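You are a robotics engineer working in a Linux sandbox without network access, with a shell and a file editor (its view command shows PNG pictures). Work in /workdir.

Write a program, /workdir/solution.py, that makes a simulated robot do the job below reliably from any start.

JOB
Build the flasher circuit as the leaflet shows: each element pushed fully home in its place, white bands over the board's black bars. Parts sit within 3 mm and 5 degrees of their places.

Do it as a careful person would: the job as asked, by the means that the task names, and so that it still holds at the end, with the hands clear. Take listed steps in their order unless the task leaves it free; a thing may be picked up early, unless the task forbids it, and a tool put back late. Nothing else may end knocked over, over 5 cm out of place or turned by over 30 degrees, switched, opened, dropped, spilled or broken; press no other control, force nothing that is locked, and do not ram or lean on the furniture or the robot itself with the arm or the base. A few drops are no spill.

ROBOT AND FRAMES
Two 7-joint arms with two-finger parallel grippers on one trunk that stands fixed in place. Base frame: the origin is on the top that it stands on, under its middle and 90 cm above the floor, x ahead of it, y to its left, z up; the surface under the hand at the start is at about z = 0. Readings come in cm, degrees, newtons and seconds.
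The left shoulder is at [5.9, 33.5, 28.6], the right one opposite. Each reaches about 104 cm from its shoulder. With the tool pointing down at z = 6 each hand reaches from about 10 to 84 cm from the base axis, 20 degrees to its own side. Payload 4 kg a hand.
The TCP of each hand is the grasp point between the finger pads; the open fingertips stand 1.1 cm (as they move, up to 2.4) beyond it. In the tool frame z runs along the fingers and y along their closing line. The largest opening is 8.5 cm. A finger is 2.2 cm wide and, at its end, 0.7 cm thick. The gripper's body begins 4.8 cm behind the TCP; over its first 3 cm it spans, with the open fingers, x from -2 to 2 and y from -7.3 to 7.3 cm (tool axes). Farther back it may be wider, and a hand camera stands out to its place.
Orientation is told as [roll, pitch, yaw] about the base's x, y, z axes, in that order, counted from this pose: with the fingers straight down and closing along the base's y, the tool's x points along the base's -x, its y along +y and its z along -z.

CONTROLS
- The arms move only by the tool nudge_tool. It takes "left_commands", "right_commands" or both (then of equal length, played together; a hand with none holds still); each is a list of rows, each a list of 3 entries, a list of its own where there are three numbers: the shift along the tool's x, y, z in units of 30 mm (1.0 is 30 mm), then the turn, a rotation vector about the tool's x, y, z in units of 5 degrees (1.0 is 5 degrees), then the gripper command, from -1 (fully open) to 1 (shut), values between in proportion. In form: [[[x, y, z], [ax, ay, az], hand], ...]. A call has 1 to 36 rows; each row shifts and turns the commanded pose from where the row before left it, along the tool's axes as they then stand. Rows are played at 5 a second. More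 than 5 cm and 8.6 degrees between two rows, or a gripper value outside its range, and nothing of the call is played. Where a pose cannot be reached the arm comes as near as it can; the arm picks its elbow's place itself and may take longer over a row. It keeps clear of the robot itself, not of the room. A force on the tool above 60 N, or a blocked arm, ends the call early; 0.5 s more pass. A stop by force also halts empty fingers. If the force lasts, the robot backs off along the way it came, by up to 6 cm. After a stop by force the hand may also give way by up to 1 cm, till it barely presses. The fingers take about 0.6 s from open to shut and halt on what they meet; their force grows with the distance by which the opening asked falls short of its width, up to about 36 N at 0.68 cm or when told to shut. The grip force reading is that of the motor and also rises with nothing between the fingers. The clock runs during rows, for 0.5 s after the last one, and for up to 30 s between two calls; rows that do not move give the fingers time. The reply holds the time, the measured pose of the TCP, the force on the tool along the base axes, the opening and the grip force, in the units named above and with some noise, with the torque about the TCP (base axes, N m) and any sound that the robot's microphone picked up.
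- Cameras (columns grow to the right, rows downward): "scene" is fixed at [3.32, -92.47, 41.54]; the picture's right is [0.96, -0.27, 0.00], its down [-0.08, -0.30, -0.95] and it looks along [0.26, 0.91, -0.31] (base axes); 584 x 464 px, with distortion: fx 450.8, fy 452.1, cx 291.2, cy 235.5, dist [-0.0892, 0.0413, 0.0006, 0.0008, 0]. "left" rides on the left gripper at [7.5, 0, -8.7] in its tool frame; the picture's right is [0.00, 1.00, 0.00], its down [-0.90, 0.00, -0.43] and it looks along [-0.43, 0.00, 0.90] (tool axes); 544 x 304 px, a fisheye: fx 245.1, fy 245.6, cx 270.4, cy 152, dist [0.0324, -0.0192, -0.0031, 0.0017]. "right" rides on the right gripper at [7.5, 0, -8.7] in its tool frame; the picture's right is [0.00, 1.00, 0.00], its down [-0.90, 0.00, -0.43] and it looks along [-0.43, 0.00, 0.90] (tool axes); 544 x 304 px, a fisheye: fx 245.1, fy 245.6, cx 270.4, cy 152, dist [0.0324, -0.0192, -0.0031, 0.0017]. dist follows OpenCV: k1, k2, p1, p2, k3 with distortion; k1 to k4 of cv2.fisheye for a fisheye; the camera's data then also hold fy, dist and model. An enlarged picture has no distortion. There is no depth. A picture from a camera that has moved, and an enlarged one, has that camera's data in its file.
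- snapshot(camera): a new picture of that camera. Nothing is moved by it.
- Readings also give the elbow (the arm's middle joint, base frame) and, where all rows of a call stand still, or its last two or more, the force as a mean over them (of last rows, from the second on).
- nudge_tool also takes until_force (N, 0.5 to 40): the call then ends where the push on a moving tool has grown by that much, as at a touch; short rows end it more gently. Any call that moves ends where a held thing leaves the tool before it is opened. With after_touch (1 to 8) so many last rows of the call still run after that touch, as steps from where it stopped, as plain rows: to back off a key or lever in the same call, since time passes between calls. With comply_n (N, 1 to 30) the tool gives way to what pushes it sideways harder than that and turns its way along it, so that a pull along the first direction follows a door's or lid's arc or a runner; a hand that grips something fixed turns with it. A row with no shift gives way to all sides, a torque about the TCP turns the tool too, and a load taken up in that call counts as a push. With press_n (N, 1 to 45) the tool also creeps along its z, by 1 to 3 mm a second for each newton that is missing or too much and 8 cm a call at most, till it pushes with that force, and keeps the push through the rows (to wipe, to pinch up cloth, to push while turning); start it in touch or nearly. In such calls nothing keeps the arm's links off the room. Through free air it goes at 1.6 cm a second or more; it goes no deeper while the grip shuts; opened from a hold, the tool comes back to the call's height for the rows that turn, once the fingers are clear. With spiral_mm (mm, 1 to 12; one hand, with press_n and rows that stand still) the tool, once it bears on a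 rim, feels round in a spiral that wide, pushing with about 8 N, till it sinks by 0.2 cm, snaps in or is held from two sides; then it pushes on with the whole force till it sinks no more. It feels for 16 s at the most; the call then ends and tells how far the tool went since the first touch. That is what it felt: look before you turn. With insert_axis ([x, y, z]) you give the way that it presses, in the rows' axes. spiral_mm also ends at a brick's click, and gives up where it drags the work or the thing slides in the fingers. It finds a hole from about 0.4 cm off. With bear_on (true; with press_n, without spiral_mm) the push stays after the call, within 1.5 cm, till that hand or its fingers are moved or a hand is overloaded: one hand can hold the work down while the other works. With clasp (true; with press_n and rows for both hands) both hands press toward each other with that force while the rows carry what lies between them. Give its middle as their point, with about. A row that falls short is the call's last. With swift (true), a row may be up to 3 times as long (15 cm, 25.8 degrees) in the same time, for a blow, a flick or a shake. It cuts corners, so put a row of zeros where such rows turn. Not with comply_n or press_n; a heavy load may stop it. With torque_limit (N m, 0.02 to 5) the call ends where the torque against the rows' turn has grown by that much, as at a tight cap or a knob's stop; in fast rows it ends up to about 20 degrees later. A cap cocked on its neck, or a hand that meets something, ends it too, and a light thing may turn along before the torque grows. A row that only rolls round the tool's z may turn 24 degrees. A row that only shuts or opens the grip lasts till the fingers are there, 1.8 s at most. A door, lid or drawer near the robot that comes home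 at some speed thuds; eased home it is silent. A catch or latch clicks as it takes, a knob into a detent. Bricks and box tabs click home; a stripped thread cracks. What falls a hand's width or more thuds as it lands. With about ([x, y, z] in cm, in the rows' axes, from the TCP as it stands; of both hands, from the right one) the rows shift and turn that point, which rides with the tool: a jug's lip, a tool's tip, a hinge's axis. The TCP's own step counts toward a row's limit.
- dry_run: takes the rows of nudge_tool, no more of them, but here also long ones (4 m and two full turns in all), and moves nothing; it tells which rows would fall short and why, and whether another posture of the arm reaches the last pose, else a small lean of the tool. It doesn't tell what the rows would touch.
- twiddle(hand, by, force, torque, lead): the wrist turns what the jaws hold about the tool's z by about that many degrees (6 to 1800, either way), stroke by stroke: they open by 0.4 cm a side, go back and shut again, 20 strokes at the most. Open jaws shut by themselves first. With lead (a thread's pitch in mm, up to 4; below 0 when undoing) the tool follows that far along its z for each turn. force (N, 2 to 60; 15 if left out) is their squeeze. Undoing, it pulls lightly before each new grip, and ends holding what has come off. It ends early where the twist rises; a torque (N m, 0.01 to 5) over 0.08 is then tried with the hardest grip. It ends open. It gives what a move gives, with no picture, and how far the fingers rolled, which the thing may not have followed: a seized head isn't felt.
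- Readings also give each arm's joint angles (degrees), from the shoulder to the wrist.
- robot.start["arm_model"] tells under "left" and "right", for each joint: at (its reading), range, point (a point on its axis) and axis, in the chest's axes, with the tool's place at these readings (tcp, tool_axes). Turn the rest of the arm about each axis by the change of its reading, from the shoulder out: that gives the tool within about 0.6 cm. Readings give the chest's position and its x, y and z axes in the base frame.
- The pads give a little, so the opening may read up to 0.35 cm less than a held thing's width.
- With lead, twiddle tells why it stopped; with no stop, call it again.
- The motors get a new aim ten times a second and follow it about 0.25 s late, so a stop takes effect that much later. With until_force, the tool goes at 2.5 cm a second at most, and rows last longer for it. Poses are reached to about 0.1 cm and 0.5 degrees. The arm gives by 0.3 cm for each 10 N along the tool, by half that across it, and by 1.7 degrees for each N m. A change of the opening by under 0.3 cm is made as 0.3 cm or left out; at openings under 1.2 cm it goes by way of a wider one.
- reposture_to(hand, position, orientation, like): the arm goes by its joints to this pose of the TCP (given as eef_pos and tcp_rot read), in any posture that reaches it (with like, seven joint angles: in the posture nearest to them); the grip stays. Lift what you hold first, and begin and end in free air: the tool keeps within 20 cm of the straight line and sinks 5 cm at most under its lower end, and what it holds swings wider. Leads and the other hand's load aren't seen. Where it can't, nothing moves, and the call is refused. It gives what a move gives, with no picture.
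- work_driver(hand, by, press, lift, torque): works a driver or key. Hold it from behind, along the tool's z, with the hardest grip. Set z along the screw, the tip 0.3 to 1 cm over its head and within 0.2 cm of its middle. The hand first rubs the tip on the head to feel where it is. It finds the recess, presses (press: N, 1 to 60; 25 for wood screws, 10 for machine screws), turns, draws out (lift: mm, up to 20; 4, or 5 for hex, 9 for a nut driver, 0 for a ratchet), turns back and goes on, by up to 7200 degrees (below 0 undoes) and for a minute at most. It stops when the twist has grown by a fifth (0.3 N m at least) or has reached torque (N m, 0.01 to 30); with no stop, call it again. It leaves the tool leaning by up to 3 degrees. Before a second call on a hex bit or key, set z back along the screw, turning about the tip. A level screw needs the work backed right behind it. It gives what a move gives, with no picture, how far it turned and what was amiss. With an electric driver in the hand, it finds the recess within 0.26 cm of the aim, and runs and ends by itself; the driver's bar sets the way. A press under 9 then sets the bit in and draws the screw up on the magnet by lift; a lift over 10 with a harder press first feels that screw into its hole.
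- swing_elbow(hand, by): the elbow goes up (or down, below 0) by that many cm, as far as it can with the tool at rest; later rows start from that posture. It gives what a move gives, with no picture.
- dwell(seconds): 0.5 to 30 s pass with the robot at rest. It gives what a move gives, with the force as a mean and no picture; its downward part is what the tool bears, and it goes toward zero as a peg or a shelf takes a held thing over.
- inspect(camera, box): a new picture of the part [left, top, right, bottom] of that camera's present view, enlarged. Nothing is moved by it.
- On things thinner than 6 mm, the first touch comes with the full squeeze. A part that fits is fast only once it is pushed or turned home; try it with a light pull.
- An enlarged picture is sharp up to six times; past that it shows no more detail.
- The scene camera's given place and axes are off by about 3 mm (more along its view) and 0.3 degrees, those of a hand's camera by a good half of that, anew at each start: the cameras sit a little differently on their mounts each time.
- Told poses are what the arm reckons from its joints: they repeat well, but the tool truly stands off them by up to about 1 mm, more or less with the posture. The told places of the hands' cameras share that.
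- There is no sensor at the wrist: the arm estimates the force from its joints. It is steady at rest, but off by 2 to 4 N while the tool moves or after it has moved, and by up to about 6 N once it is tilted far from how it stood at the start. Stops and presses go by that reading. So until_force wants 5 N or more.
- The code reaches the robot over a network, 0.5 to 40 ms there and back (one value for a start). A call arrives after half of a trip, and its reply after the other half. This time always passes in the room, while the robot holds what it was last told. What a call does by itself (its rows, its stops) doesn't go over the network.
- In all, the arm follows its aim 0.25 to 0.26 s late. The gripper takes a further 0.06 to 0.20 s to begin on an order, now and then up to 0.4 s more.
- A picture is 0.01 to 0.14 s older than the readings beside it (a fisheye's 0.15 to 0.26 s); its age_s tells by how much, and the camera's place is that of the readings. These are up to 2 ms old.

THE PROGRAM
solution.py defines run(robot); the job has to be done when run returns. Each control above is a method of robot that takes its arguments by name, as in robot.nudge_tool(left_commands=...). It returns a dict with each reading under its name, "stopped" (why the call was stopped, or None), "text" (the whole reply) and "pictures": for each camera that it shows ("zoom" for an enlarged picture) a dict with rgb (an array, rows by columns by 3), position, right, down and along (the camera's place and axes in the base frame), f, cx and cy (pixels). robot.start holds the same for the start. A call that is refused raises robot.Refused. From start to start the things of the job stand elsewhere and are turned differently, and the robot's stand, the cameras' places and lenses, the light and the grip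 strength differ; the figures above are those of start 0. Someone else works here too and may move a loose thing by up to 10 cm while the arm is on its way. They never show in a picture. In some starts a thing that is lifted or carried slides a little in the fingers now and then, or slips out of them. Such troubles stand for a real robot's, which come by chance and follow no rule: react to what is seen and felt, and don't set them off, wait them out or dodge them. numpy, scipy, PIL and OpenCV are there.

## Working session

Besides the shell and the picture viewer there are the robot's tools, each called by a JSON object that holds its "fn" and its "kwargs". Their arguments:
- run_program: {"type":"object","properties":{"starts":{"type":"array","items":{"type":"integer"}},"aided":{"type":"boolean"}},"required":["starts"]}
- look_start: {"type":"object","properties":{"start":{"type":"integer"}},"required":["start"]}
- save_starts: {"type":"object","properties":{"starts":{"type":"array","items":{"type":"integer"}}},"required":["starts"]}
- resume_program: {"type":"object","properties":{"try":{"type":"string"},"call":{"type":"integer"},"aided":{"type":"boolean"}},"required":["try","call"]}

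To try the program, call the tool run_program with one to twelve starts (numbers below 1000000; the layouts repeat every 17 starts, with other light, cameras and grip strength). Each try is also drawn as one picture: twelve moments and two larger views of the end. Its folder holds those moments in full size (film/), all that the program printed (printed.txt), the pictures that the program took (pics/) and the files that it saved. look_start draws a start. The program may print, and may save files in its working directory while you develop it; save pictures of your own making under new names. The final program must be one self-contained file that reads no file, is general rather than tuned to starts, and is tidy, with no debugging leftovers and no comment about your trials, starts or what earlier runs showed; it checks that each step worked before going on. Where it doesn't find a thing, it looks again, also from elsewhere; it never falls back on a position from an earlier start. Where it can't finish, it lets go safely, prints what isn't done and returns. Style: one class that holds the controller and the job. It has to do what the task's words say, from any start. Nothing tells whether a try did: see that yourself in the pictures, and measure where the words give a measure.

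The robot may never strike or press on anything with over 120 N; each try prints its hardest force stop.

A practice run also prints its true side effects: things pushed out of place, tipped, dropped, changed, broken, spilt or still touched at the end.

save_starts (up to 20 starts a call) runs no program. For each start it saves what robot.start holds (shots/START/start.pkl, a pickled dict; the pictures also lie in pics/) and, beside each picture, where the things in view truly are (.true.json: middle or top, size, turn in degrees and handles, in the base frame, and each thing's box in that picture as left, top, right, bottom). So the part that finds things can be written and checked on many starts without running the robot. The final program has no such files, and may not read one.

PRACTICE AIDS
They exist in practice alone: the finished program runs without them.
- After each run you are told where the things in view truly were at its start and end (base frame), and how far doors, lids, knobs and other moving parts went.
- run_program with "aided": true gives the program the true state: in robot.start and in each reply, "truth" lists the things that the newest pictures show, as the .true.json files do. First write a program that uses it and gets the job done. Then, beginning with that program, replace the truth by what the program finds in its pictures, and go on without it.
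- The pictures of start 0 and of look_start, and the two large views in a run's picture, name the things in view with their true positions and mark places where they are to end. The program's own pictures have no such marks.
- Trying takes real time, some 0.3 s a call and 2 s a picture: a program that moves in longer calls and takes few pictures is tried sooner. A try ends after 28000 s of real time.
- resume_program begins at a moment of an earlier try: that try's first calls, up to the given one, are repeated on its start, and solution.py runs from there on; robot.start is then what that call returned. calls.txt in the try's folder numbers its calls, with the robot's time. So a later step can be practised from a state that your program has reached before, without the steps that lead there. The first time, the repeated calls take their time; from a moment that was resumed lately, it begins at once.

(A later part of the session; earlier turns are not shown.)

```bash
cd /workdir; cat dev/p7_job.py; cat dev/p5_scene.py
```

```text
    # ---- plugging in ----

    def seats(self, place):
        """The poses in which an element may sit home in a place."""
        seat = self.board @ place.frame @ shift(z=HALF[place.kind][2] + SOCKET_RIM)
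        return [seat] if place.kind in KEYED else [seat, seat @ turn(z=np.pi)]

    def hover_over(self, hand, place, back):
        """Carries an element to above its place, drawn back so that the camera sees the sockets."""
        part, options = self.held[hand], []
        for seat in self.seats(place):
            goal = seat @ inverse(part.in_hand)
            hover = shift(z=6.2) @ goal @ shift(*back)
            way = np.vstack([between(hover, shift(z=5.5) @ goal), between(shift(z=5.5) @ goal, goal, 2.0)])
            boxes = self.obstacles(seat[:3, 3], 25)
            if self.hand_clearance(shift(z=0.3) @ goal, part.width + 0.4, boxes) > 0:
                postures = self.postures(hand, hover, way)
                if len(postures):
                    options.append((self.strain(hand, postures[:1])[0], hover, way, postures))
        options.sort(key=lambda option: option[0])
        return any(self.holding(hand) and self.travel(hand, *option[1:]) for option in options)

    def socket_error(self, view, place):
        """How far from where they are expected a picture shows the marks at a place; None if it shows none."""
        marks = self.marks()
        marks, pixels = self.centre_marks(view, self.board, marks[length(marks - place.frame[:3, 3]) < 7])
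        if not len(marks):
            return None
        errors = self.ground(view, pixels, BOARD[2]) - carry(self.board, marks)
        weights = 1 / (1 + length(marks - place.frame[:3, 3]) ** 2 / 4)
        weights /= 1 + (length(errors - errors[weights.argmax()]) / 0.1) ** 2
        return weights @ errors / weights.sum()

    def side_view(self, hand, point):
        """A picture of what a hand holds, taken by the other hand from low down on its own side."""
        other, views = OTHER[hand], []
        for bearing, rise in ((0, 0.45), (0.6, 0.45), (-0.6, 0.45), (0, 0.7), (0.9, 0.6)):
            way = np.array([np.sin(bearing), SIDE[other] * np.cos(bearing), 0]) * np.cos(rise) + UP * np.sin(rise)
            views = views or self.look(other, point + 28 * way, point, radius=4.2)
        self.park(other)
        return views

    def line_up(self, hand, place, attempt):
        """Measures the element in the fingers and the sockets under it. Gives the tool's pose for it to be home."""
        part, goal, careful = self.held[hand], None, attempt > 0
        for back in np.roll([(-2.0, 0, 0), (-3.0, 2.0, 0), (-3.0, -2.0, 0), (-0.5, 0, 0)], -attempt, axis=0):
            if not self.hover_over(hand, place, back):
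                return None
            point = (self.tool(hand) @ part.in_hand)[:3, 3]
            views = self.side_view(hand, point) if careful else []
            views.append(self.picture(hand, point + 0.3 * (self.seats(place)[0][:3, 3] - point), 5.4))
            seen, error = self.gauge(hand, views), self.socket_error(views[-1], place)
            if not seen or part.merit < FAIR.get(part.kind, 0.6) and not careful:
                careful = True
            elif error is not None:
                goals = [shift(*error) @ seat @ inverse(part.in_hand) for seat in self.seats(place)]
                goal = next((goal for goal in goals if angle_of(inverse(self.aim[hand]) @ goal) < 0.4), None)
                if goal is not None and part.turn_sure > 0.3:
                    break
        return goal

    def feel_in(self, hand, goal):
        """Lowers the pins gently, and feels round if they bear on the board. Tells whether they are in."""
        self.play(hand, [shift(z=5.5) @ goal, shift(z=4.5) @ goal])
        if not self.line(hand, shift(z=PIN_LENGTH + 0.7) @ goal, step=0.5, until_force=TOUCH, rest=1):
            return False
        self.settle(hand, shift(z=PIN_LENGTH + 0.7) @ goal, rounds=2)
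        self.line(hand, shift(z=-1.55) @ self.aim[hand], step=0.2, until_force=TOUCH)
        touched = self.tool(hand)[:3, 3]
        if self.holding(hand) and touched[2] - goal[2, 3] > 0.9:
            self.play(hand, [], rest=4, press_n=12, spiral_mm=4, insert_axis=(-self.tool(hand)[2, :3]).tolist())
        went = self.tool(hand)[:3, 3] - touched
        deep = self.tool(hand)[2, 3] - goal[2, 3] < 0.9
        return self.holding(hand) and length(went[:2]) < 0.5 and (deep or went[2] < -0.55)

    def push(self, hand, height):
        """Pushes straight down on what stops the tool at a height, then eases off. Tells whether it snapped."""
        self.line(hand, shift(z=height - 2.3 - self.aim[hand][2, 3]) @ self.aim[hand], step=0.25, until_force=PUSH)
        snapped = "snap" in self.state["text"]
        if length(self.force(hand)) > 12:
            self.line(hand, shift(z=self.tool(hand)[2, 3] - self.aim[hand][2, 3]) @ self.aim[hand], step=0.8)
        return snapped

    def plug_in(self, hand, place):
        """Sets the pins into their sockets and pushes. Tells whether the element went in."""
        for attempt in range(3):
            goal = self.line_up(hand, place, attempt)
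            if goal is None or not self.holding(hand):
                return False
            if self.feel_in(hand, goal):
                self.held[hand].snapped = ("snap" in self.state["text"]) | self.push(hand, goal[2, 3])
                self.leave(hand, place)
                return True
            self.line(hand, shift(z=goal[2, 3] + 5.5 - self.aim[hand][2, 3]) @ self.aim[hand], step=1.5)
        return False

    def leave(self, hand, place):
        """Lets go of an element that sits in its sockets and rises clear of it."""
        part, pose = self.held[hand], self.tool(hand) @ self.held[hand].in_hand
        part.pose = min(self.seats(place), key=lambda seat: angle_of(inverse(pose) @ seat))
        self.held[hand], part.seated, place.part = None, True, part
        self.parts.append(part)
        self.set_gap(hand, part.width + 0.6)
        self.line(hand, shift(z=3.5) @ self.aim[hand], step=1.0)
        self.set_gap(hand, 6.0)
        self.line(hand, shift(z=4.5) @ self.aim[hand], rest=2)

    def judge(self, place, views):
        """What pictures tell of an element in its place: "home", "high", "turned" or "gone"."""
        part, seat = place.part, place.part.pose
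        covers = [box for box in self.obstacles(seat[:3, 3], 15, part)[1:] if distance_to([box], seat[:3, 3]) > 0.3]
        patches = self.patches(views, part.kind, seat[:3, 3], covers, detail=28.0)
        if not patches:
            return "home" if part.snapped else "high"
        pose, part.merit = self.polish(patches, part.kind, shift(z=0.3) @ seat, (0.04, 0.04, 0.4, 0.01, 0.01, 0.01))
        part.height = pose[2, 3] - seat[2, 3]
        if part.merit < (0.45 if len(patches) > 1 else 0.6):
            return "gone"
        if angle_of(inverse(pose) @ self.orient(patches, part, pose, covers)) > 1 and part.kind in KEYED:
            return "turned"
        return "home" if part.height < (0.5 if part.snapped else 0.25) else "high"

    def press_home(self, place):
        """Presses on the top of an element with the shut fingertips."""
        part, options = place.part, []
        top = part.pose @ shift(0.5 * ("lamp" in part.kind), 0, HALF[part.kind][2] + self.tip(0))
        for hand in HANDS:
            self.park(hand)
        for hand, spin in itertools.product(HANDS, np.arange(4) * np.pi / 2):
            goal = top @ turn(z=spin) @ pose_of(DOWN)
            postures = self.postures(hand, shift(z=5) @ goal, between(shift(z=5) @ goal, goal, 2.0))
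            if len(postures) and self.held[hand] is None:
                options.append((self.strain(hand, postures[:1])[0], hand, goal, postures))
        for _, hand, goal, postures in sorted(options, key=lambda option: option[0]):
            if self.travel(hand, shift(z=5) @ goal, postures=postures):
                self.set_gap(hand, 0)
                if not self.line(hand, shift(z=-0.3) @ goal, step=0.3, until_force=TOUCH):
                    part.snapped |= self.push(hand, goal[2, 3]) or self.tool(hand)[2, 3] < goal[2, 3] + 0.2
                self.line(hand, shift(z=6.0) @ goal, step=1.5)
                self.set_gap(hand, 8.5)
                return

    def secure(self, place, views):
        """Checks an element in its place, presses it if it stands high and frees the place if it is wrong."""
        part, point = place.part, place.part.pose[:3, 3]
        verdict = self.judge(place, views)
        for presses_left in (2, 1, 0):
            if verdict != "home":
                verdict = self.judge(place, self.look_round(point, 21.0, 5.0))
            if verdict != "high" or not presses_left:
                break
            self.press_home(place)
        if verdict != "home":
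            place.part, part.seated = None, False
            self.search(point, 10.0)

    def check_board(self):
        """Looks at every element on the board once more."""
        for side in (-1, 1):
            places = [place for place in self.places if place.part is not None and side * place.frame[1, 3] > 0]
            views = self.look_round(self.spot(0, 7.5 * side, BOARD[2]), 24.0, 12.0) if places else []
            for place in places:
                self.secure(place, views)

    # ---- the job ----

    def loose(self, kind):
        """The loose elements of a kind, those on the board and those that have given no trouble first."""
        def trouble(part):
            on_board = distance_to([self.board_box()], part.pose[None, :3, 3] - 2.5 * UP)[0] < 0 and part.merit > 0.62
            return sum(length(miss[:2, 3] - part.pose[:2, 3]) < 3 for miss in self.misses) - 9 * on_board - 4 * part.merit

        return sorted((part for part in self.parts if part.kind == kind and not part.seated), key=trouble)

    def clear_hands(self):
        """Empties both hands and takes them out of the way."""
        for hand in HANDS:
            self.get_rid(hand)
        for hand in HANDS:
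            self.park(hand)

    def fill(self, place):
        """One go at a place: picks an element, turns it upright if need be and plugs it in."""
        part = self.loose(place.kind)[0]
        plan = self.pick(part)
        if plan is None:
            return
        hand = OTHER[plan.hand] if plan.use == "pass" else plan.hand
        if plan.use == "move" or plan.use == "pass" and not self.hand_over(plan.hand):
            self.misses.append(plan.tool)
            self.park(OTHER[plan.hand])
        elif self.plug_in(hand, place):
            self.secure(place, [self.picture(hand, part.pose[:3, 3], 4.5)])
        elif self.holding(hand):
            self.park(hand)
            self.follow_board(OTHER[hand])
            self.park(OTHER[hand])
            self.get_rid(hand)
            self.search(self.seats(place)[0][:3, 3], 8.0)

    def work_on(self, place):
        """Has several goes at a place, and looks over the table when no element for it is known."""
        looks = 0
        for _ in range(GOES):
            if place.part is not None:
                return
            self.clear_hands()
            if self.loose(place.kind):
                self.fill(place)
            elif looks < 2:
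                self.look_over()
                looks += 1

    def build(self):
        """Does the job, and prints what is left undone."""
        if not self.survey():
            print("Not done: the board was not found, so nothing was built.")
            return
        for _ in range(3):
            for place in self.places:
                self.work_on(place)
            self.clear_hands()
            self.check_board()
            if all(place.part is not None for place in self.places):
                break
        self.clear_hands()
        for place in self.places:
            if place.part is None:
                print("Not done: the %s at (%.1f, %.1f) on the board." % (place.kind, *place.frame[:2, 3]))

    # ---- what stands on the table ----

    def from_above(self, views, points, read):
        """The mean of what the views show at points of the room, and whether any of them sees each."""
        total, count = np.zeros((2,) + points.shape[:-1], np.float32)
        for view in views:
            small, shown = self.labelled(view), self.in_sight(view, points)
            total[shown] += sample(np.float32(read(small)), self.project(small, points[shown]))
            count += shown
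        return total / np.maximum(count, 1), count > 0

    def find_fixtures(self, views):
        """Finds the racks, the other kit's tray, the leaflets and the walls."""
        step, floor = 0.5, self.board @ shift(z=-BOARD[2])
        xs, ys = np.arange(-30, 30, step), np.arange(-56, 62, step)
        grid = carry(floor, np.stack(np.meshgrid(xs, ys, [0.0], indexing="ij"), -1)[:, :, 0])
        wood, _ = self.from_above(views, grid + 1.5 * UP, lambda small: small.labels == NAMES.index("wood"))
        table, _ = self.from_above(views, grid, lambda small: small.labels == NAMES.index("table"))
        bright, seen = self.from_above(views, grid, lambda small: small.tones[..., 2])

        self.slabs, fixtures = [], []
        for kind in ("tray", "rack", "rack"):
            half, options = HALF[kind], []
            for spin in np.radians(np.arange(-40, 41, 5)):
                window = np.mgrid[-18:18.1:step, -18:18.1:step].transpose(1, 2, 0) @ turn(z=spin)[:2, :2]
                beyond = (np.abs(window) - half[:2]).max(-1)
                inner, outer = np.abs(beyond + 1) < 1, np.abs(beyond - 1) < 1
                match = cv2.filter2D(wood, -1, inner / inner.sum() - outer / outer.sum(), borderType=cv2.BORDER_CONSTANT)
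                row, column = np.unravel_index(match.argmax(), match.shape)
                options.append((match.max(), floor @ shift(xs[row], ys[column], half[2]) @ turn(z=spin)))
            merit, pose = max(options, key=lambda option: option[0])
            if merit > 0.5:
                patches = self.patches(views, kind, pose[:3, 3], [self.board_box()], detail=10.0, most=8)
                pose = self.polish(patches, kind, pose, (0.3, 0.3, 0, 0, 0, 0.03), count=50)[0]
                wood[distance_to([(pose, half)], grid) < 1] = 0
                self.slabs.append((pose, half))
                if kind == "tray":
                    fixtures += [block(pose, (-13.2, -6.6, 0), (13.2, 4.4, 5.2)), block(pose, (-14, -60, 0), (14, -1.5, 14))]

        rise = np.clip(np.roll(bright, -1, 0) - np.roll(bright, 1, 0), -0.1, 0.25) * seen * np.roll(seen, -1, 0)
        row = np.where(xs > BOARD[0] / 2 + 2, rise[:, np.abs(ys) < BOARD[1] / 2].mean(1), -1).argmax()
        edge = np.pad((rise[row - 1:row + 2].max(0) - 0.12) * seen[row], int(LEAFLET[1] / step))
        for _ in range(2):
            match = ndimage.uniform_filter1d(edge, int(LEAFLET[1] / step), mode="constant")
            middle = ys[0] - LEAFLET[1] + step * match.argmax()
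            if match.max() > 0.01:
                frame = floor @ shift(xs[row] - step / 2, middle) @ turn(y=LEAFLET_LEAN)
                fixtures.append(block(frame, (0, -LEAFLET[1] / 2 - 0.7, 0), (12, LEAFLET[1] / 2 + 0.7, LEAFLET[2])))
                edge[np.abs(np.arange(len(edge)) - match.argmax()) * step < LEAFLET[1] / 2 + 3] = -0.1
        self.fixtures = self.slabs + fixtures + [block(floor, (xs[row] + LEAFLET[0], -199, 0), (199, 199, 199))]

        bare = (np.median(table[np.abs(xs) < 15], 0) > 0.6) | (ys < 42)
        self.wall = max(self.wall, grid[len(xs) // 2, np.argmin(np.r_[bare[:-1], False]), 1] - 1.0)

    def bodies(self):
        return [(part.pose, HALF[part.kind]) for part in self.parts]

    def tall_things(self):
        return [box for box in self.room() if box[0][2, 3] + box[1][2] > 3]

    def blobs(self, view):
        """Where a view shows patches of an element's colour and about its size: kinds and middles."""
        small, found = self.labelled(view), []
        for kind in KINDS:
            mask = (small.labels == NAMES.index(kind)).astype(np.uint8)
            for part in self.parts:
                if part.seated and part.kind == kind:
                    self.blot(small, mask, carry(part.pose, corners_of(HALF[kind] + 0.15)))
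            density = small.f / length(view.eye - self.ground(small, small.middle, 1.5))
            brush = np.ones((max(2, int(0.4 * density)),) * 2, np.uint8)
            mask = cv2.morphologyEx(cv2.morphologyEx(mask, cv2.MORPH_CLOSE, brush), cv2.MORPH_OPEN, brush)
            for contour in cv2.findContours(mask, cv2.RETR_EXTERNAL, cv2.CHAIN_APPROX_SIMPLE)[0]:
                outline = self.ground(small, cv2.convexHull(contour)[:, 0].astype(float), 1.7)[:, :2].astype(np.float32)
                area = cv2.contourArea(outline) / HALF[kind].prod() ** (2 / 3)
                if 1.4 < area < 16:
                    point = np.r_[cv2.minAreaRect(outline)[0], 1.7]
                    sight = point + np.outer(np.arange(0, 4, 0.25), (view.eye - point) / (view.eye[2] - point[2]))
                    clear = distance_to(self.slabs + [self.board_box()], sight - 1.6 * UP) > 0
                    point = sight[len(clear) - np.argmin(np.r_[clear[::-1], False]) if clear[-1] else 0]
                    if point[0] > 0 and not hidden_by(self.tall_things(), view.eye, point[None])[0]:
                        found.append(Record(kind=kind, point=point, eye=view.eye))
        return found

    def identify(self, kind, views, point, known=None):
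        """The element that the views show near a point, of a given kind or of one that is easily taken for it."""
        found = [self.fit(kind, views, point, known)]
        if found[0] is not None and found[0].merit < 0.85:
            rivals = [rival for family in LOOK_ALIKE if kind in family for rival in family if rival != kind]
            found += [self.fit(rival, views, point, known) for rival in rivals]
        found = [(part, part.merit + 0.03 * (part.kind == kind)) for part in found if part is not None]
        part = best_of(found)[0] if found else None
        return part if part is not None and part.merit > 0.48 else None

    def recognise(self, views, near=None, within=99.0):
        """Renews the list of loose elements, for all of the table or within a distance of a point."""
        def concerned(point):
            return near is None or length((point - near)[:2]) < within

        def renewed(part):
            point = part.pose[None, :3, 3]
            return not part.seated and concerned(point[0]) and any(self.in_sight(view, point, 30)[0] for view in views)

        self.parts = [part for part in self.parts if not renewed(part)]
        blobs = [blob for view in views for blob in self.blobs(view) if concerned(blob.point)]
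        points, kinds = np.reshape([blob.point for blob in blobs], (-1, 3)), np.array([blob.kind for blob in blobs])
        together = (length(points[:, None] - points) < 1.7) & (kinds[:, None] == kinds)
        open_ones = (distance_to(self.bodies(), points) > 0.4) & (distance_to(self.tall_things(), points) > 0.3)
        found = []
        while open_ones.any():
            group = together[((together & open_ones).sum(1) * open_ones).argmax()] & open_ones
            open_ones &= ~group
            part = self.identify(str(kinds[group][0]), views, np.median(points[group], 0))
            if part is not None and distance_to(self.tall_things(), part.pose[None, :3, 3])[0] > 0.6:
                found.append(part)
                if part.merit > 0.7:
                    open_ones &= distance_to([(part.pose, HALF[part.kind])], points) > 0.5
        for part in sorted(found, key=lambda part: -part.merit):
            point = part.pose[:3, 3]
            if self.missing(part.kind):
                credible = part.merit > 0.62 or all(length(point - phantom) > 2.5 for phantom in self.phantoms)
            else:
                credible = part.merit > 0.7 and any(other.kind == part.kind and not other.seated for other in self.parts)
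            if credible and distance_to(self.bodies(), point[None])[0] > 0.4:
                self.parts.append(part)

    def missing(self, kind):
        """Whether fewer elements of a kind are known than the circuit has."""
        known = self.parts + [part for part in self.held.values() if part is not None]
        return sum(part.kind == kind for part in known) < sum(place.kind == kind for place in self.places)

    # ---- looking round ----

    def spot(self, ahead, left, height=0.0):
        """A point told by the board's axes and its height over the table."""
        return carry(self.board, np.array([[ahead, left, height - BOARD[2]]]))[0]

    def heading(self):
        return np.arctan2(self.board[1, 0], self.board[0, 0])

    def scan(self, hand, height=42.0):
        """Pictures of all of the table on a hand's side."""
        views, side = [], SIDE[hand]
        for ahead, aside in ((-14, 4), (-10, 28), (14, 28), (14, 4)):
            eye = self.spot(ahead, side * aside, height)
            eye[1] = min(eye[1], self.wall - 11)
            for reach in (-12, 10):
                target = self.spot(ahead + reach, side * aside + 4 * (side * aside > 10))
                views += self.look(hand, eye, target, WIDE_BOXES, headings=self.heading() + np.array([0, np.pi]))
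        self.park(hand)
        return views

    def read_bars(self, views):
        """Turns the frame of each banded element's place so that its x points to the black bar."""
        bar = np.array(list(itertools.product((BAR - 0.1, BAR + 0.1), (-0.6, -0.4, 0.4, 0.6), (0,))))
        for place in self.places:
            points = carry(self.board @ place.frame, np.vstack([bar, -bar]))
            seen = [sample(self.grey(view), self.project(view, points)).reshape(2, -1).mean(1)
                    for view in views if self.in_sight(view, points).all()]
            if place.kind in BANDED and np.median([np.log(ahead / behind) for ahead, behind in seen] or [0]) > 0:
                place.frame = place.frame @ turn(z=np.pi)

    def survey(self):
        """Finds the board, calibrates the cameras on it, and finds everything on the table."""
        for hand in HANDS[::-1]:
            self.park(OTHER[hand])
            views = [self.find_board(hand)]
            if views[0] is not None:
                break
        else:
            return False
        for hand in HANDS[::-1]:
            self.park(OTHER[hand])
            for quarter, (ahead, aside) in enumerate(((-2, 3), (0, 2), (2, 3))):
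                views += self.look(hand, self.spot(ahead, SIDE[hand] * aside, 22), self.spot(0, SIDE[hand] * 3, BOARD[2]),
                                   radius=9, headings=[self.heading() + np.pi - quarter * np.pi / 2])
            views += self.scan(hand)
        self.calibrate(views)
        self.balance(views)
        self.read_bars(views)
        self.find_fixtures(views)
        self.recognise(views)
        return True

    def look_round(self, point, height, radius, count=3):
        """Pictures of a point from several sides, by the hand that is nearer to it or else by the other."""
        views = []
        for hand in sorted(HANDS, key=lambda hand: -SIDE[hand] * point[1]):
            self.park(OTHER[hand])
            for angle in self.random.uniform(0, 2 * np.pi) + np.arange(5) * 2.4:
                eye = np.r_[point[:2], 0] + height * np.array([0.3 * np.cos(angle), 0.3 * np.sin(angle), 1])
                eye[:2] = np.clip(eye[:2], (13, -99), (99, self.wall - 8))
                views += self.look(hand, eye, point, radius=radius)
                if len(views) == count:
                    return views
        return views

    def search(self, point, within=14.0):
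        """Looks round a point and renews what is known to lie there."""
        point = np.r_[point[:2], 1.0]
        self.recognise(self.look_round(point, 19.0 + within, within + 2), point, within)

    def look_over(self):
        """Looks over the whole table anew."""
        views, height = [], self.random.uniform(36, 44)
        for hand in HANDS:
            self.park(OTHER[hand])
            views += self.scan(hand, height)
        if len(views) > 20:
            self.find_fixtures(views)
        self.recognise(views)
```

```bash
cd /workdir/runs; for d in 014_*; do echo -n "$d: "; for k in FILL INJECT let_go put_down look_over 'travel failed' 'hand_over False' 'grab False' 'refresh False' 'plan .* None' 'feel_in False' 'plug_in False' 'gauge False' 'judge gone' 'judge high' 'judge turned' 'CHECK' follow_board; do echo -n "$k=$(grep '^@' $d/log.txt | grep -c "$k") "; done; echo; done; grep '^@' 014_start43/log.txt | grep -v 'socket\|plan \[.*cost' | cut -c1-150 | tail -75
```

```text
014_start34: FILL=34 INJECT=5 let_go=16 put_down=11 look_over=0 travel failed=6 hand_over False=2 grab False=1 refresh False=1 plan .* None=0 feel_in False=0 plug_in False=8 gauge False=0 judge gone=0 judge high=0 judge turned=0 CHECK=1 follow_board=7 
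014_start35: FILL=25 INJECT=5 let_go=9 put_down=4 look_over=0 travel failed=6 hand_over False=3 grab False=0 refresh False=0 plan .* None=0 feel_in False=0 plug_in False=2 gauge False=0 judge gone=1 judge high=0 judge turned=0 CHECK=1 follow_board=0 
014_start37: FILL=32 INJECT=7 let_go=16 put_down=10 look_over=3 travel failed=7 hand_over False=1 grab False=2 refresh False=0 plan .* None=0 feel_in False=0 plug_in False=7 gauge False=0 judge gone=1 judge high=0 judge turned=0 CHECK=0 follow_board=4 
014_start38: FILL=56 INJECT=2 let_go=5 put_down=3 look_over=0 travel failed=2 hand_over False=0 grab False=1 refresh False=1 plan .* None=68 feel_in False=0 plug_in False=2 gauge False=0 judge gone=0 judge high=0 judge turned=0 CHECK=3 follow_board=0 
014_start39: FILL=30 INJECT=3 let_go=16 put_down=14 look_over=0 travel failed=4 hand_over False=1 grab False=0 refresh False=0 plan .* None=0 feel_in False=0 plug_in False=10 gauge False=0 judge gone=0 judge high=0 judge turned=0 CHECK=0 follow_board=10 
014_start40: FILL=35 INJECT=7 let_go=17 put_down=9 look_over=0 travel failed=9 hand_over False=3 grab False=1 refresh False=1 plan .* None=0 feel_in False=0 plug_in False=8 gauge False=0 judge gone=1 judge high=0 judge turned=0 CHECK=0 follow_board=4 
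014_start42: FILL=38 INJECT=4 let_go=12 put_down=10 look_over=2 travel failed=4 hand_over False=0 grab False=4 refresh False=3 plan .* None=8 feel_in False=0 plug_in False=9 gauge False=0 judge gone=0 judge high=0 judge turned=0 CHECK=0 follow_board=8 
014_start43: FILL=32 INJECT=8 let_go=14 put_down=7 look_over=0 travel failed=8 hand_over False=4 grab False=1 refresh False=1 plan .* None=0 feel_in False=0 plug_in False=7 gauge False=0 judge gone=0 judge high=2 judge turned=0 CHECK=1 follow_board=5 
014_start46: FILL=33 INJECT=6 let_go=18 put_down=13 look_over=0 travel failed=6 hand_over False=0 grab False=2 refresh False=0 plan .* None=0 feel_in False=0 plug_in False=14 gauge False=0 judge gone=1 judge high=0 judge turned=0 CHECK=0 follow_board=10 
014_start47: FILL=60 INJECT=3 let_go=7 put_down=4 look_over=0 travel failed=3 hand_over False=1 grab False=0 refresh False=0 plan .* None=76 feel_in False=0 plug_in False=2 gauge False=0 judge gone=0 judge high=0 judge turned=0 CHECK=3 follow_board=0 
014_start48: FILL=30 INJECT=8 let_go=15 put_down=11 look_over=0 travel failed=7 hand_over False=2 grab False=1 refresh False=0 plan .* None=0 feel_in False=0 plug_in False=7 gauge False=0 judge gone=0 judge high=0 judge turned=0 CHECK=0 follow_board=5 
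014_start49: FILL=25 INJECT=6 let_go=9 put_down=3 look_over=0 travel failed=7 hand_over False=4 grab False=0 refresh False=0 plan .* None=0 feel_in False=0 plug_in False=2 gauge False=0 judge gone=0 judge high=0 judge turned=0 CHECK=1 follow_board=0 
@ 1014 t1852 gauge True 1 m 0.57 top 0.38 turn 1.00 moved [ 0.12 -0.02  0.1 ] [-0.   0.3  0. ] err [-0.19  0.07 -0.03] tilt 1/2
@ 1020 t1868 feel_in True spiral h 0.41
@ 1025 t1876 plug_in True True
@ 1026 t1876 judge home m 0.79 h -0.10 turn 1.00 err [0.07 0.25 0.  ] tilt 0/0
@ 1027 t1882 FILL 12 link cpu 103
@ 1032 t1888 refresh True 1032 link m 0.75 top 0.68 turn 1.00 level 1 err [ 0.14  0.04 -0.05] tilt 90/90
@ 1039 t1898 grab True 3.6
@ 1046 t1909 gauge True 2 m 0.71 top 0.63 turn 1.00 moved [-0.01 -0.   -0.05] [ 2.6 -0.1 -0. ] err [-0.03  0.01 -0.05] tilt 43/45
@ 1053 t1922 hand_over True
@ 1055 t1925 gauge True 1 m 0.59 top 0.35 turn 1.00 moved [ 0.05 -0.08 -0.01] [-0.   0.1  0. ] err [-0.05  0.05  0.02] tilt 0/2
@ 1061 t1935 feel_in True spiral h 0.47
@ 1066 t1943 plug_in True True
@ 1067 t1943 judge home m 0.81 h 0.39 turn 1.00 err [0.23 0.27 0.  ] tilt 0/0
@ 1068 t1946 FILL 13 switch cpu 104
@ 1073 t1953 refresh True 1073 switch m 0.87 top 0.69 turn 1.00 level 1 err [-0.13 -0.08 -0.05] tilt 90/90
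@ 1080 t1963 grab True 3.6
@ 1088 t1980 gauge True 2 m 0.60 top 0.55 turn 1.00 moved [0.05 0.05 0.03] [2.3 0.1 0. ] err [0.06 0.03 0.03] tilt 47/45
@ 1095 t1992 hand_over True
@ 1096 t0 INJECT drop at row 23 of 27
@ 1096 t1999 travel failed left [43.06  6.7  11.92] None
@ 1096 t1999 plug_in False False
@ 1096 t1999 let_go 0.0 [41.46  6.51 11.94]
@ 1104 t2008 recognise [41.48  6.44  1.  ] 16 switch [35.2  2.8  3.3] m0.70 err [ 0.15  0.23 -0.05] tilt 90/90
@ 1105 t2015 FILL 13 switch cpu 108
@ 1110 t2021 refresh True 1110 switch m 0.61 top 0.27 turn 1.00 level 1 err [-0.02  0.06 -0.05] tilt 90/90
@ 1115 t2028 refresh True 1115 switch m 0.66 top 0.43 turn 1.00 level 1 err [-0.09  0.11 -0.05] tilt 90/90
@ 1121 t2038 grab True 4.08
@ 1124 t2044 put_down [16.7   3.65  2.33]
@ 1124 t2044 let_go 4.08 [16.7   3.65  2.33]
@ 1134 t2061 recognise [17.41  2.65  1.  ] 16 fuse [17.5 -4.8  0.8] m0.94 err [ 0.05  0.12 -0.05] tilt 90/90 | switch [17.9  3.1  0.8] m0.86 err [ 0.0
@ 1135 t2067 FILL 13 switch cpu 114
@ 1140 t2073 refresh True 1140 switch m 0.83 top 0.60 turn 1.00 level 1 err [-0.1   0.08 -0.05] tilt 90/90
@ 1147 t2083 grab True 3.6
@ 1152 t2092 gauge True 2 m 0.70 top 0.70 turn 1.00 moved [-0.01  0.01 -0.05] [ 2.5 -0.2  0.1] err [-0.04 -0.08 -0.04] tilt 47/45
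@ 1159 t2104 hand_over True
@ 1161 t2110 gauge True 1 m 0.50 top 0.45 turn 1.00 moved [-0.08  0.05 -0.01] [ 0.   0.2 -0.1] err [ 0.18  0.06 -0.04] tilt 0/2
@ 1167 t2120 feel_in True spiral h 0.48
@ 1172 t2128 plug_in True True
@ 1173 t2128 judge home m 0.62 h -0.35 turn 1.00 err [0.34 0.01 0.  ] tilt 0/0
@ 1174 t2133 FILL 14 diode cpu 116
@ 1179 t2139 refresh True 1179 diode m 0.91 top 0.90 turn 0.75 level 1 err [-0.12 -0.06 -0.05] tilt 90/90
@ 1186 t2148 grab True 3.6
@ 1193 t2161 gauge True 2 m 0.79 top 0.91 turn 2.28 moved [0.17 0.1  0.48] [1.2 0.  0.2] err [ 0.1  -0.01  0.08] tilt 46/45
@ 1200 t2174 hand_over True
@ 1202 t2180 gauge True 1 m 0.70 top 0.81 turn 2.28 moved [-0.13  0.1   0.01] [-0.   0.3 -0. ] err [-0.09  0.02  0.43] tilt 0/0
@ 1208 t2190 feel_in True spiral h 0.96
@ 1213 t2198 plug_in True True
@ 1214 t2198 judge home m 0.83 h -0.05 turn 2.33 err [0.34 0.12 0.  ] tilt 0/0
@ 1217 t2208 FILL 15 fuse cpu 117
@ 1222 t2214 refresh True 1222 fuse m 0.97 top 0.79 turn 1.00 level 1 err [ 0.03  0.06 -0.05] tilt 90/90
@ 1229 t2224 grab True 3.6
@ 1236 t2235 gauge True 2 m 0.90 top 0.62 turn 1.00 moved [-0.02  0.   -0.02] [ 3.7 -0.1 -0.2] err [ 0.   -0.01 -0.06] tilt 41/45
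@ 1243 t2247 hand_over True
@ 1245 t2253 gauge True 1 m 0.88 top 0.37 turn 1.00 moved [ 0.07 -0.02 -0.03] [-0.   0.7 -0. ] err [-0.1   0.03  0.02] tilt 1/2
@ 1249 t2261 feel_in True spiral h 0.55
@ 1254 t2268 plug_in True True
@ 1255 t2268 judge home m 0.75 h -0.57 turn 1.00 err [0.34 0.24 0.  ] tilt 0/0
@ 1256 t2274 CHECK
@ 1262 t2282 judge home m 1.16 h 0.02 turn 1.45 err [-0.06  0.25  0.  ] tilt 0/0
@ 1262 t2282 judge home m 0.95 h 0.17 turn 2.37 err [-0.05  0.14  0.  ] tilt 0/0
@ 1262 t2282 judge home m 1.00 h 0.13 turn 1.00 err [-0.17  0.07  0.  ] tilt 0/0
@ 1262 t2282 judge home m 1.01 h -0.04 turn 1.00 err [0.08 0.01 0.  ] tilt 0/0
@ 1262 t2282 judge home m 0.96 h 0.02 turn 1.00 err [0.07 0.01 0.  ] tilt 0/0
@ 1262 t2282 judge home m 1.01 h 0.05 turn 2.43 err [-0.07  0.06 -0.05] tilt 0/0
@ 1262 t2282 judge home m 0.77 h -0.04 turn 1.00 err [0.08 0.25 0.  ] tilt 0/0
@ 1262 t2282 judge home m 0.80 h 0.02 turn 1.00 err [0.07 0.25 0.  ] tilt 0/0
@ 1269 t2296 judge home m 1.13 h 0.20 turn 1.37 err [ 0.22  0.25 -0.1 ] tilt 0/0
@ 1269 t2296 judge home m 0.99 h 0.16 turn 2.29 err [0.2  0.24 0.  ] tilt 0/0
@ 1269 t2296 judge home m 0.98 h 0.28 turn 1.00 err [ 0.22  0.17 -0.1 ] tilt 0/2
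@ 1269 t2296 judge home m 0.97 h 0.19 turn 2.48 err [ 0.22  0.06 -0.05] tilt 0/0
@ 1269 t2296 judge home m 0.87 h 0.07 turn 1.00 err [0.33 0.27 0.  ] tilt 0/0
@ 1269 t2296 judge home m 0.56 h -0.04 turn 1.00 err [0.34 0.01 0.  ] tilt 0/0
@ 1269 t2296 judge home m 0.97 h 0.17 turn 2.50 err [0.34 0.12 0.  ] tilt 0/0
@ 1269 t2296 judge home m 1.00 h 0.14 turn 1.00 err [0.34 0.24 0.  ] tilt 0/0
@ 1270 t2300 END cpu 120
```

```bash
cd /workdir/runs; for s in 39 46; do grep '^@' 014_start$s/log.txt | grep -B6 -A1 'follow_board' | cut -c1-170 | head -60; echo ======; done
```

```text
@ 676 t1243 refresh True 676 switch m 0.88 top 0.82 turn 1.00 level 1 err [-0.1   0.08 -0.05] tilt 90/90
@ 676 t1243 plan [57.51 40.12  0.85] left pass cost 1.0 open 5.0 lean 0
@ 683 t1252 grab True 3.59
@ 691 t1268 gauge True 2 m 0.71 top 0.62 turn 1.00 moved [-0.02  0.21  0.01] [-2.2  0.  -0.2] err [-0.12  0.21 -0.16] tilt 43/45
@ 698 t1281 hand_over True
@ 698 t1281 plug_in False False
@ 701 t1288 follow_board [34.62  8.5 ]
@ 706 t1303 put_down [ 16.61 -11.61   3.63]
--
@ 729 t1345 refresh True 729 switch m 0.83 top 0.78 turn 1.00 level 1 err [-0.11  0.1  -0.05] tilt 90/90
@ 729 t1345 plan [ 16.66 -11.65   0.85] left pass cost 1.0 open 5.0 lean 0
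@ 736 t1355 grab True 3.59
@ 741 t1364 gauge True 2 m 0.57 top 0.55 turn 1.00 moved [ 0.02 -0.13  0.02] [ 2.6 -0.1  0.1] err [-0.06 -0.02 -0.08] tilt 42/45
@ 747 t1375 hand_over True
@ 747 t1375 plug_in False False
@ 752 t1389 follow_board [34.62  8.5 ]
@ 759 t1408 put_down [ 16.62 -11.53   3.68]
--
@ 781 t1445 refresh True 781 switch m 0.83 top 0.78 turn 1.00 level 1 err [-0.16  0.07 -0.05] tilt 90/90
@ 781 t1445 plan [ 16.53 -12.58   0.85] left pass cost 1.1 open 5.0 lean 0
@ 788 t1456 grab True 3.59
@ 795 t1468 gauge True 2 m 0.61 top 0.55 turn 1.00 moved [ 0.03 -0.04  0.03] [ 2.6 -0.  -0. ] err [ 0.04 -0.1  -0.04] tilt 42/45
@ 802 t1480 hand_over True
@ 802 t1480 plug_in False False
@ 805 t1487 follow_board [34.62  8.5 ]
@ 810 t1502 put_down [ 16.62 -11.54   3.72]
--
@ 834 t1546 refresh True 834 switch m 0.84 top 0.76 turn 1.00 level 1 err [-0.1   0.07 -0.05] tilt 90/90
@ 834 t1546 plan [ 16.47 -12.88   0.85] left pass cost 1.0 open 5.0 lean 0
@ 841 t1555 grab True 3.59
@ 846 t1566 gauge True 2 m 0.60 top 0.54 turn 1.00 moved [ 0.   -0.02  0.03] [ 2.3 -0.1  0. ] err [-0.    0.02 -0.01] tilt 43/45
@ 853 t1578 hand_over True
@ 853 t1578 plug_in False False
@ 858 t1591 follow_board [34.62  8.5 ]
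@ 865 t1611 put_down [ 16.6  -11.58   3.71]
--
@ 887 t1644 refresh True 887 switch m 0.82 top 0.77 turn 1.00 level 1 err [-0.1   0.12 -0.05] tilt 90/90
@ 887 t1644 plan [ 16.55 -12.83   0.85] left pass cost 1.1 open 5.0 lean 0
@ 894 t1654 grab True 3.63
@ 901 t1667 gauge True 2 m 0.61 top 0.49 turn 1.00 moved [-0.06 -0.06  0.04] [ 2.1 -0.  -0.1] err [ 0.08 -0.03 -0.05] tilt 43/45
@ 908 t1679 hand_over True
@ 908 t1679 plug_in False False
@ 913 t1692 follow_board [34.62  8.5 ]
@ 920 t1712 put_down [ 16.6  -11.54   3.71]
--
@ 945 t1756 refresh True 945 switch m 0.83 top 0.78 turn 1.00 level 1 err [-0.15  0.13 -0.05] tilt 90/90
@ 945 t1756 plan [ 16.61 -12.52   0.85] left pass cost 1.0 open 5.0 lean 0
@ 951 t1765 grab True 3.59
@ 956 t1775 gauge True 2 m 0.61 top 0.57 turn 1.00 moved [ 0.14 -0.14 -0.12] [-2.7  0.2 -0.2] err [-0.08  0.24  0.07] tilt 48/45
@ 963 t1786 hand_over True
@ 963 t1786 plug_in False False
@ 966 t1794 follow_board [34.62  8.5 ]
@ 970 t1804 put_down [ 16.57 -11.55   3.58]
--
@ 994 t1848 refresh True 994 switch m 0.84 top 0.77 turn 1.00 level 1 err [-0.16  0.09 -0.05] tilt 90/90
@ 994 t1848 plan [ 16.64 -12.56   0.85] left pass cost 1.1 open 5.0 lean 0
@ 1001 t1858 grab True 3.59
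@ 1006 t1868 gauge True 2 m 0.59 top 0.51 turn 1.00 moved [-0.03 -0.08  0.03] [2.6 0.1 0. ] err [-0.   -0.08  0.05] tilt 42/45
@ 1012 t1878 hand_over True
@ 1012 t1878 plug_in False False
======
@ 665 t1136 refresh True 665 red lamp m 0.97 top 0.42 turn 0.00 level 1 err [ 0.16 -0.2  -0.05] tilt 90/90
@ 665 t1136 plan [37.42 45.77  0.85] left pass cost 2.9 open 5.0 lean 30
@ 672 t1147 grab True 3.59
@ 677 t1157 gauge True 2 m 0.99 top 0.78 turn 1.74 moved [-0.17  0.   -0.01] [  -0.2    2.7 -179.9] err [ 0.07 -0.   -0.06] tilt 58/60
@ 684 t1168 hand_over True
@ 684 t1168 plug_in False False
@ 689 t1176 follow_board [34.72 13.47]
@ 693 t1185 put_down [16.61  1.5   3.8 ]
--
@ 828 t1423 refresh True 828 link m 0.75 top 0.48 turn 1.00 level 1 err [-0.05 -0.03 -0.05] tilt 90/90
@ 828 t1423 plan [17.18 -7.58  0.85] right pass cost 1.5 open 5.0 lean 0
@ 835 t1432 grab True 3.59
@ 843 t1451 gauge True 2 m 0.81 top 0.58 turn 1.00 moved [ 0.2  -0.01 -0.11] [-2.  -0.1  0. ] err [0.   0.04 0.18] tilt 43/45
@ 850 t1462 hand_over True
@ 850 t1462 plug_in False False
@ 855 t1471 follow_board [34.72 13.47]
@ 859 t1482 put_down [16.75 11.58  3.84]
--
@ 889 t1529 grab True 3.59
@ 894 t1538 gauge True 2 m 0.63 top 0.60 turn 1.00 moved [ 0.03 -0.04 -0.06] [2.8 0.  0.1] err [ 0.03 -0.25  0.  ] tilt 48/45
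@ 901 t1550 hand_over True
@ 901 t1550 plug_in False False
@ 902 t0 INJECT drop at row 14 of 16
@ 902 t1556 travel failed left [36. 26. 16.] None
@ 905 t1562 follow_board [34.72 13.47]
@ 906 t1565 let_go 0.0 [35.93 26.03 23.94]
--
@ 958 t1653 refresh True 958 link m 0.75 top 0.62 turn 1.00 level 1 err [ 0.1   0.11 -0.05] tilt 90/90
@ 958 t1653 plan [17.09 10.52  0.85] right pass cost 1.5 open 5.0 lean 0
@ 964 t1662 grab True 3.59
@ 972 t1677 gauge True 2 m 0.63 top 0.63 turn 1.00 moved [ 0.09 -0.09 -0.19] [-2.7 -0.   0.2] err [ 0.1  -0.3   0.07] tilt 48/45
@ 978 t1688 hand_over True
@ 978 t1688 plug_in False False
@ 981 t1694 follow_board [34.72 13.47]
@ 985 t1705 put_down [16.67 11.5   3.57]
--
@ 1006 t1740 refresh True 1006 link m 0.77 top 0.66 turn 1.00 level 1 err [ 0.09  0.11 -0.05] tilt 90/90
@ 1006 t1740 plan [16.91 12.76  0.85] right pass cost 1.5 open 5.0 lean 0
@ 1013 t1750 grab True 3.59
@ 1018 t1760 gauge True 2 m 0.65 top 0.67 turn 1.00 moved [ 0.01 -0.02 -0.09] [-1.6 -0.  -0.1] err [-0.03 -0.06 -0.03] tilt 43/45
@ 1025 t1771 hand_over True
@ 1025 t1771 plug_in False False
@ 1028 t1778 follow_board [34.72 13.47]
@ 1034 t1795 put_down [16.74 11.55  3.68]
--
@ 1056 t1838 refresh True 1056 link m 0.76 top 0.62 turn 1.00 level 1 err [ 0.08  0.07 -0.05] tilt 90/90
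@ 1056 t1838 plan [16.75 12.92  0.85] right pass cost 1.5 open 5.0 lean 0
@ 1063 t1848 grab True 3.63
@ 1070 t1860 gauge True 2 m 0.61 top 0.58 turn 1.00 moved [ 0.12  0.11 -0.14] [ 3.  0. -0.] err [-0.11 -0.17 -0.01] tilt 48/45
@ 1077 t1872 hand_over True
@ 1077 t1872 plug_in False False
@ 1082 t1880 follow_board [34.72 13.47]
@ 1084 t0 INJECT drop at row 9 of 16
--
@ 1111 t1938 refresh True 1111 link m 0.65 top 0.05 turn 1.00 level 1 err [0.34 0.02 0.  ] tilt 180/180
@ 1111 t1938 plan [27.04 13.82  3.35] right pass cost 3.8 open 5.0 lean 45
@ 1118 t1948 grab True 3.59
@ 1123 t1957 gauge True 2 m 0.74 top 0.15 turn 1.00 moved [ 0.23  0.16 -0.23] [ 1.5 -0.   0. ] err [ 0.15 -0.05  0.02] tilt 66/68
@ 1131 t1971 hand_over True
@ 1131 t1971 plug_in False False
======
```

```bash
cd /workdir/runs; grep -n '# 69[0-9] \|# 70[0-6] ' 014_start39/log.txt | cut -c1-260; grep -n '# 84[5-9] \|# 85[0-9] ' 014_start46/log.txt | cut -c1-260; cat ../dev/redo.py
```

```text
884:  # 690 inspect {'camera': 'left', 'box': [193, 118, 348, 272]}
885:  # 691 inspect {'camera': 'right', 'box': [221, 85, 321, 185]}
887:  # 692 nud r 4  t1270.1 [31.72, -3.46, 16.73] [-42.7, -0.6, -179.8] F [-0.5, 0.4, 1.7] gap 3.28 [-18  28 -47 134 -68  21  41] hardest press of base, trunk or arm so far: 65 N | stops so far: 1
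888:  # 693 nud r 2  t1271.0 [31.83, -3.47, 16.71] [-42.7, -0.6, -179.8] F [-0.4, 0.0, 2.1] gap 3.28 [-18  28 -47 134 -68  21  41] hardest press of base, trunk or arm so far: 65 N | stops so far: 1
889:  # 694 nud r 7 {'until_force': 8.0} t1273.0 [31.87, -1.38, 14.46] [-42.7, -0.6, -179.8] F [-0.4, 0.9, 1.4] gap 3.28 [-17  37 -54 134 -79   9  52] hardest press of base, trunk or arm so far: 65 N | stops so far: 1
890:  # 695 nud r 1  t1274.3 [31.91, -1.46, 14.67] [-43.0, -0.2, 180.0] F [-0.6, 0.9, 0.6] gap 1.72 [-18  38 -56 135 -82   7  56] hardest press of base, trunk or arm so far: 65 N | stops so far: 1
891:  # 696 nud l 1  t1275.4 [31.98, 1.24, 14.23] [0.4, 44.7, 90.4] F [1.0, -3.3, 0.1] gap 5.15 [ 21  26   0 137 -93  42 155] hardest press of base, trunk or arm so far: 65 N | stops so far: 1
892:  # 697 nud l 4  t1276.8 [31.94, 6.97, 19.91] [0.0, 44.9, 90.0] F [1.3, -3.0, -1.4] gap 5.15 [ 13  15   5 136 -71  49 140] hardest press of base, trunk or arm so far: 65 N | stops so far: 1
893:  # 698 nud l 18  t1280.9 [43.99, 30.0, 42.0] [0.2, 0.1, -179.8] F [0.4, -0.6, 0.0] gap 5.15 [23  9 23 76 -4 95  0] hardest press of base, trunk or arm so far: 65 N | stops so far: 1
896:  # 699 nud r 17  t1284.9 [36.01, -26.06, 16.08] [0.1, -0.1, 89.9] F [0.1, 0.6, 0.4] gap 1.72 [ 31  12  21 124  -7  44 -95] hardest press of base, trunk or arm so far: 65 N | stops so far: 1
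897:  # 700 nud l 11  t1287.6 [27.28, -0.0, 35.99] [0.0, 11.2, -179.8] F [0.3, -1.4, 0.3] gap 5.15 [ 68   7   3  90  10  78 -66] hardest press of base, trunk or arm so far: 65 N | stops so far: 1
898:  # 701 inspect {'camera': 'left', 'box': [170, 0, 371, 201]}
900:  # 702 nud l 11  t1290.4 [43.98, 29.98, 42.0] [0.1, -0.1, -179.7] F [-0.8, -2.9, 0.7] gap 5.15 [23  9 24 76 -4 96  0] hardest press of base, trunk or arm so far: 65 N | stops so far: 1
901:  # 703 nud r 36  t1298.3 [16.61, -11.56, 10.4] [-40.2, -0.3, -1.5] F [0.9, 1.1, 0.8] gap 1.68 [ 45  50 -46 109  31  81  67] hardest press of base, trunk or arm so far: 65 N | stops so far: 1
902:  # 704 nud r 2  t1299.2 [16.63, -11.57, 10.4] [-40.2, 0.2, -1.6] F [1.2, 1.9, 0.0] gap 1.68 [ 45  50 -46 108  31  81  68] hardest press of base, trunk or arm so far: 65 N | stops so far: 1
903:  # 705 nud r 1  t1299.9 [16.55, -11.59, 6.86] [-40.3, 0.2, -1.6] F [1.4, 0.2, -0.6] gap 1.68 [ 46  54 -44 109  34  77  66] hardest press of base, trunk or arm so far: 65 N | stops so far: 1
904:  # 706 nud r 11 {'until_force': 6} t1302.7 [16.61, -11.61, 3.63] [-40.2, 0.2, -1.6] F [0.8, 0.0, 1.8] gap 1.68 [ 48  58 -42 109  37  74  64] hardest press of base, trunk or arm so far: 65 N | stops so far: 1
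1090:  # 845 nud l 2  t1453.1 [32.02, 3.61, 17.15] [43.1, -0.1, 179.9] F [-0.3, 1.2, -0.8] gap 3.28 [ 20  20   3 136 -80  43  53] head pan, tilt: [15.0, 63.0]
1091:  # 846 nud l 6 {'until_force': 8.0} t1454.8 [32.0, 1.55, 14.89] [43.1, -0.1, 179.9] F [0.8, 0.1, 0.9] gap 3.28 [ 22  24   1 136 -88  40  60] head pan, tilt: [15.0, 63.0]
1092:  # 847 nud l 1  t1455.9 [32.03, 1.65, 14.92] [43.1, -0.1, 179.9] F [-2.0, 1.7, 0.7] gap 1.72 [ 22  24   1 136 -88  40  60] head pan, tilt: [15.0, 63.0]
1093:  # 848 nud r 1  t1457.0 [32.03, -1.1, 14.33] [0.0, 44.6, -90.0] F [1.0, -1.0, -2.7] gap 5.15 [ 20  26  -2 136 -93  40 155] head pan, tilt: [15.0, 63.0]
1094:  # 849 nud r 4  t1458.4 [31.97, -6.87, 19.93] [0.2, 44.6, -90.1] F [0.9, -1.3, -3.1] gap 5.15 [ 12  15   3 136 -71  48 139] head pan, tilt: [15.0, 63.0]
1095:  # 850 nud r 18  t1462.5 [43.98, -29.98, 42.05] [0.2, 0.2, 180.0] F [0.7, 0.7, -1.3] gap 5.15 [22  9 21 76 -3 95 -1] head pan, tilt: [15.0, 63.0]
1098:  # 851 nud l 16  t1466.3 [36.04, 26.04, 15.95] [0.2, 0.1, 90.0] F [1.4, -1.6, -1.7] gap 1.72 [ 22  12  11 124  -4  44  81] head pan, tilt: [15.0, 63.0]
1099:  # 852 nud r 11  t1469.3 [27.3, 0.02, 36.06] [0.0, 11.3, -179.9] F [3.4, -1.2, -2.9] gap 5.15 [ 67   7   2  90  10  78 -66] head pan, tilt: [15.0, 63.0]
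1100:  # 853 inspect {'camera': 'right', 'box': [170, 0, 371, 201]}
1101:  # 854 nud r 6  t1471.0 [27.28, 14.96, 36.02] [0.1, 11.1, -179.9] F [2.4, -0.2, -2.1] gap 5.15 [ 72  27   0  63  11  87 -72] head pan, tilt: [15.0, 63.0]
1102:  # 855 inspect {'camera': 'right', 'box': [169, 0, 370, 201]}
1104:  # 856 nud r 15  t1474.7 [43.98, -30.01, 42.0] [0.2, 0.1, 180.0] F [2.9, -0.3, -2.8] gap 5.15 [15  9 13 76 -2 95 -2] head pan, tilt: [15.0, 63.0]
1105:  # 857 nud l 17  t1478.7 [16.75, 11.56, 10.23] [-40.1, -0.1, -178.4] F [0.5, -1.1, -0.6] gap 1.72 [ 96  43  32 110  -6  70 -62] head pan, tilt: [15.0, 63.0]
1106:  # 858 nud l 1  t1479.4 [16.74, 11.57, 6.74] [-40.2, -0.1, -178.4] F [1.0, 1.1, 0.3] gap 1.72 [ 95  47  30 111  -8  65 -61] head pan, tilt: [15.0, 63.0]
1107:  # 859 nud l 11 {'until_force': 6} t1482.3 [16.75, 11.58, 3.84] [-40.1, -0.1, -178.4] F [1.0, -0.2, 1.3] gap 1.72 [ 94  51  29 111 -10  61 -61] head pan, tilt: [15.0, 63.0] | stopped in row 11 (left hand): the force on the tool changed by as much as was 
from viz import *
import os,re
TRUE=NAME
import functools
@functools.lru_cache(None)
def pics_of(run):
    calls=[int(l.split()[0]) for l in open(run+'/calls.txt') if 'inspect' in l]
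    mine=[int(l.split()[1]) for l in open(run+'/log.txt') if ' inspect ' in l and 'REFUSED' not in l]
    files=sorted(glob.glob(run+'/pics/*_zoom.png'),key=lambda p:int(os.path.basename(p).split('_')[0]))
    return dict(zip(mine[::-1],files[::-1]))
def undump(path):
    d=pickle.load(open(path,'rb')); run=os.path.dirname(path)
    f=Flasher(Fake(pickle.load(open(run+'/start.pkl','rb')))); vars(f).update(d['self'])
    V=[]
    for v in d['views']:
        v=Record(**v); v.rgb=np.ascontiguousarray(cv2.imread(pics_of(run)[v.n])[...,::-1]); V.append(v)
    return f,V,d
def true_of(kind,pose,views):
    T=[e for v in views[-1:] for e in (v.truth or []) if TRUE.get(e['name'],e['name'])==kind]
    c=pose[:3,3]-pose[:3,2]*(0.5 if 'lamp' in kind else 0.75)
    return (min(T,key=lambda e:np.linalg.norm(c-e['centre'])),c) if T else (None,c)
```

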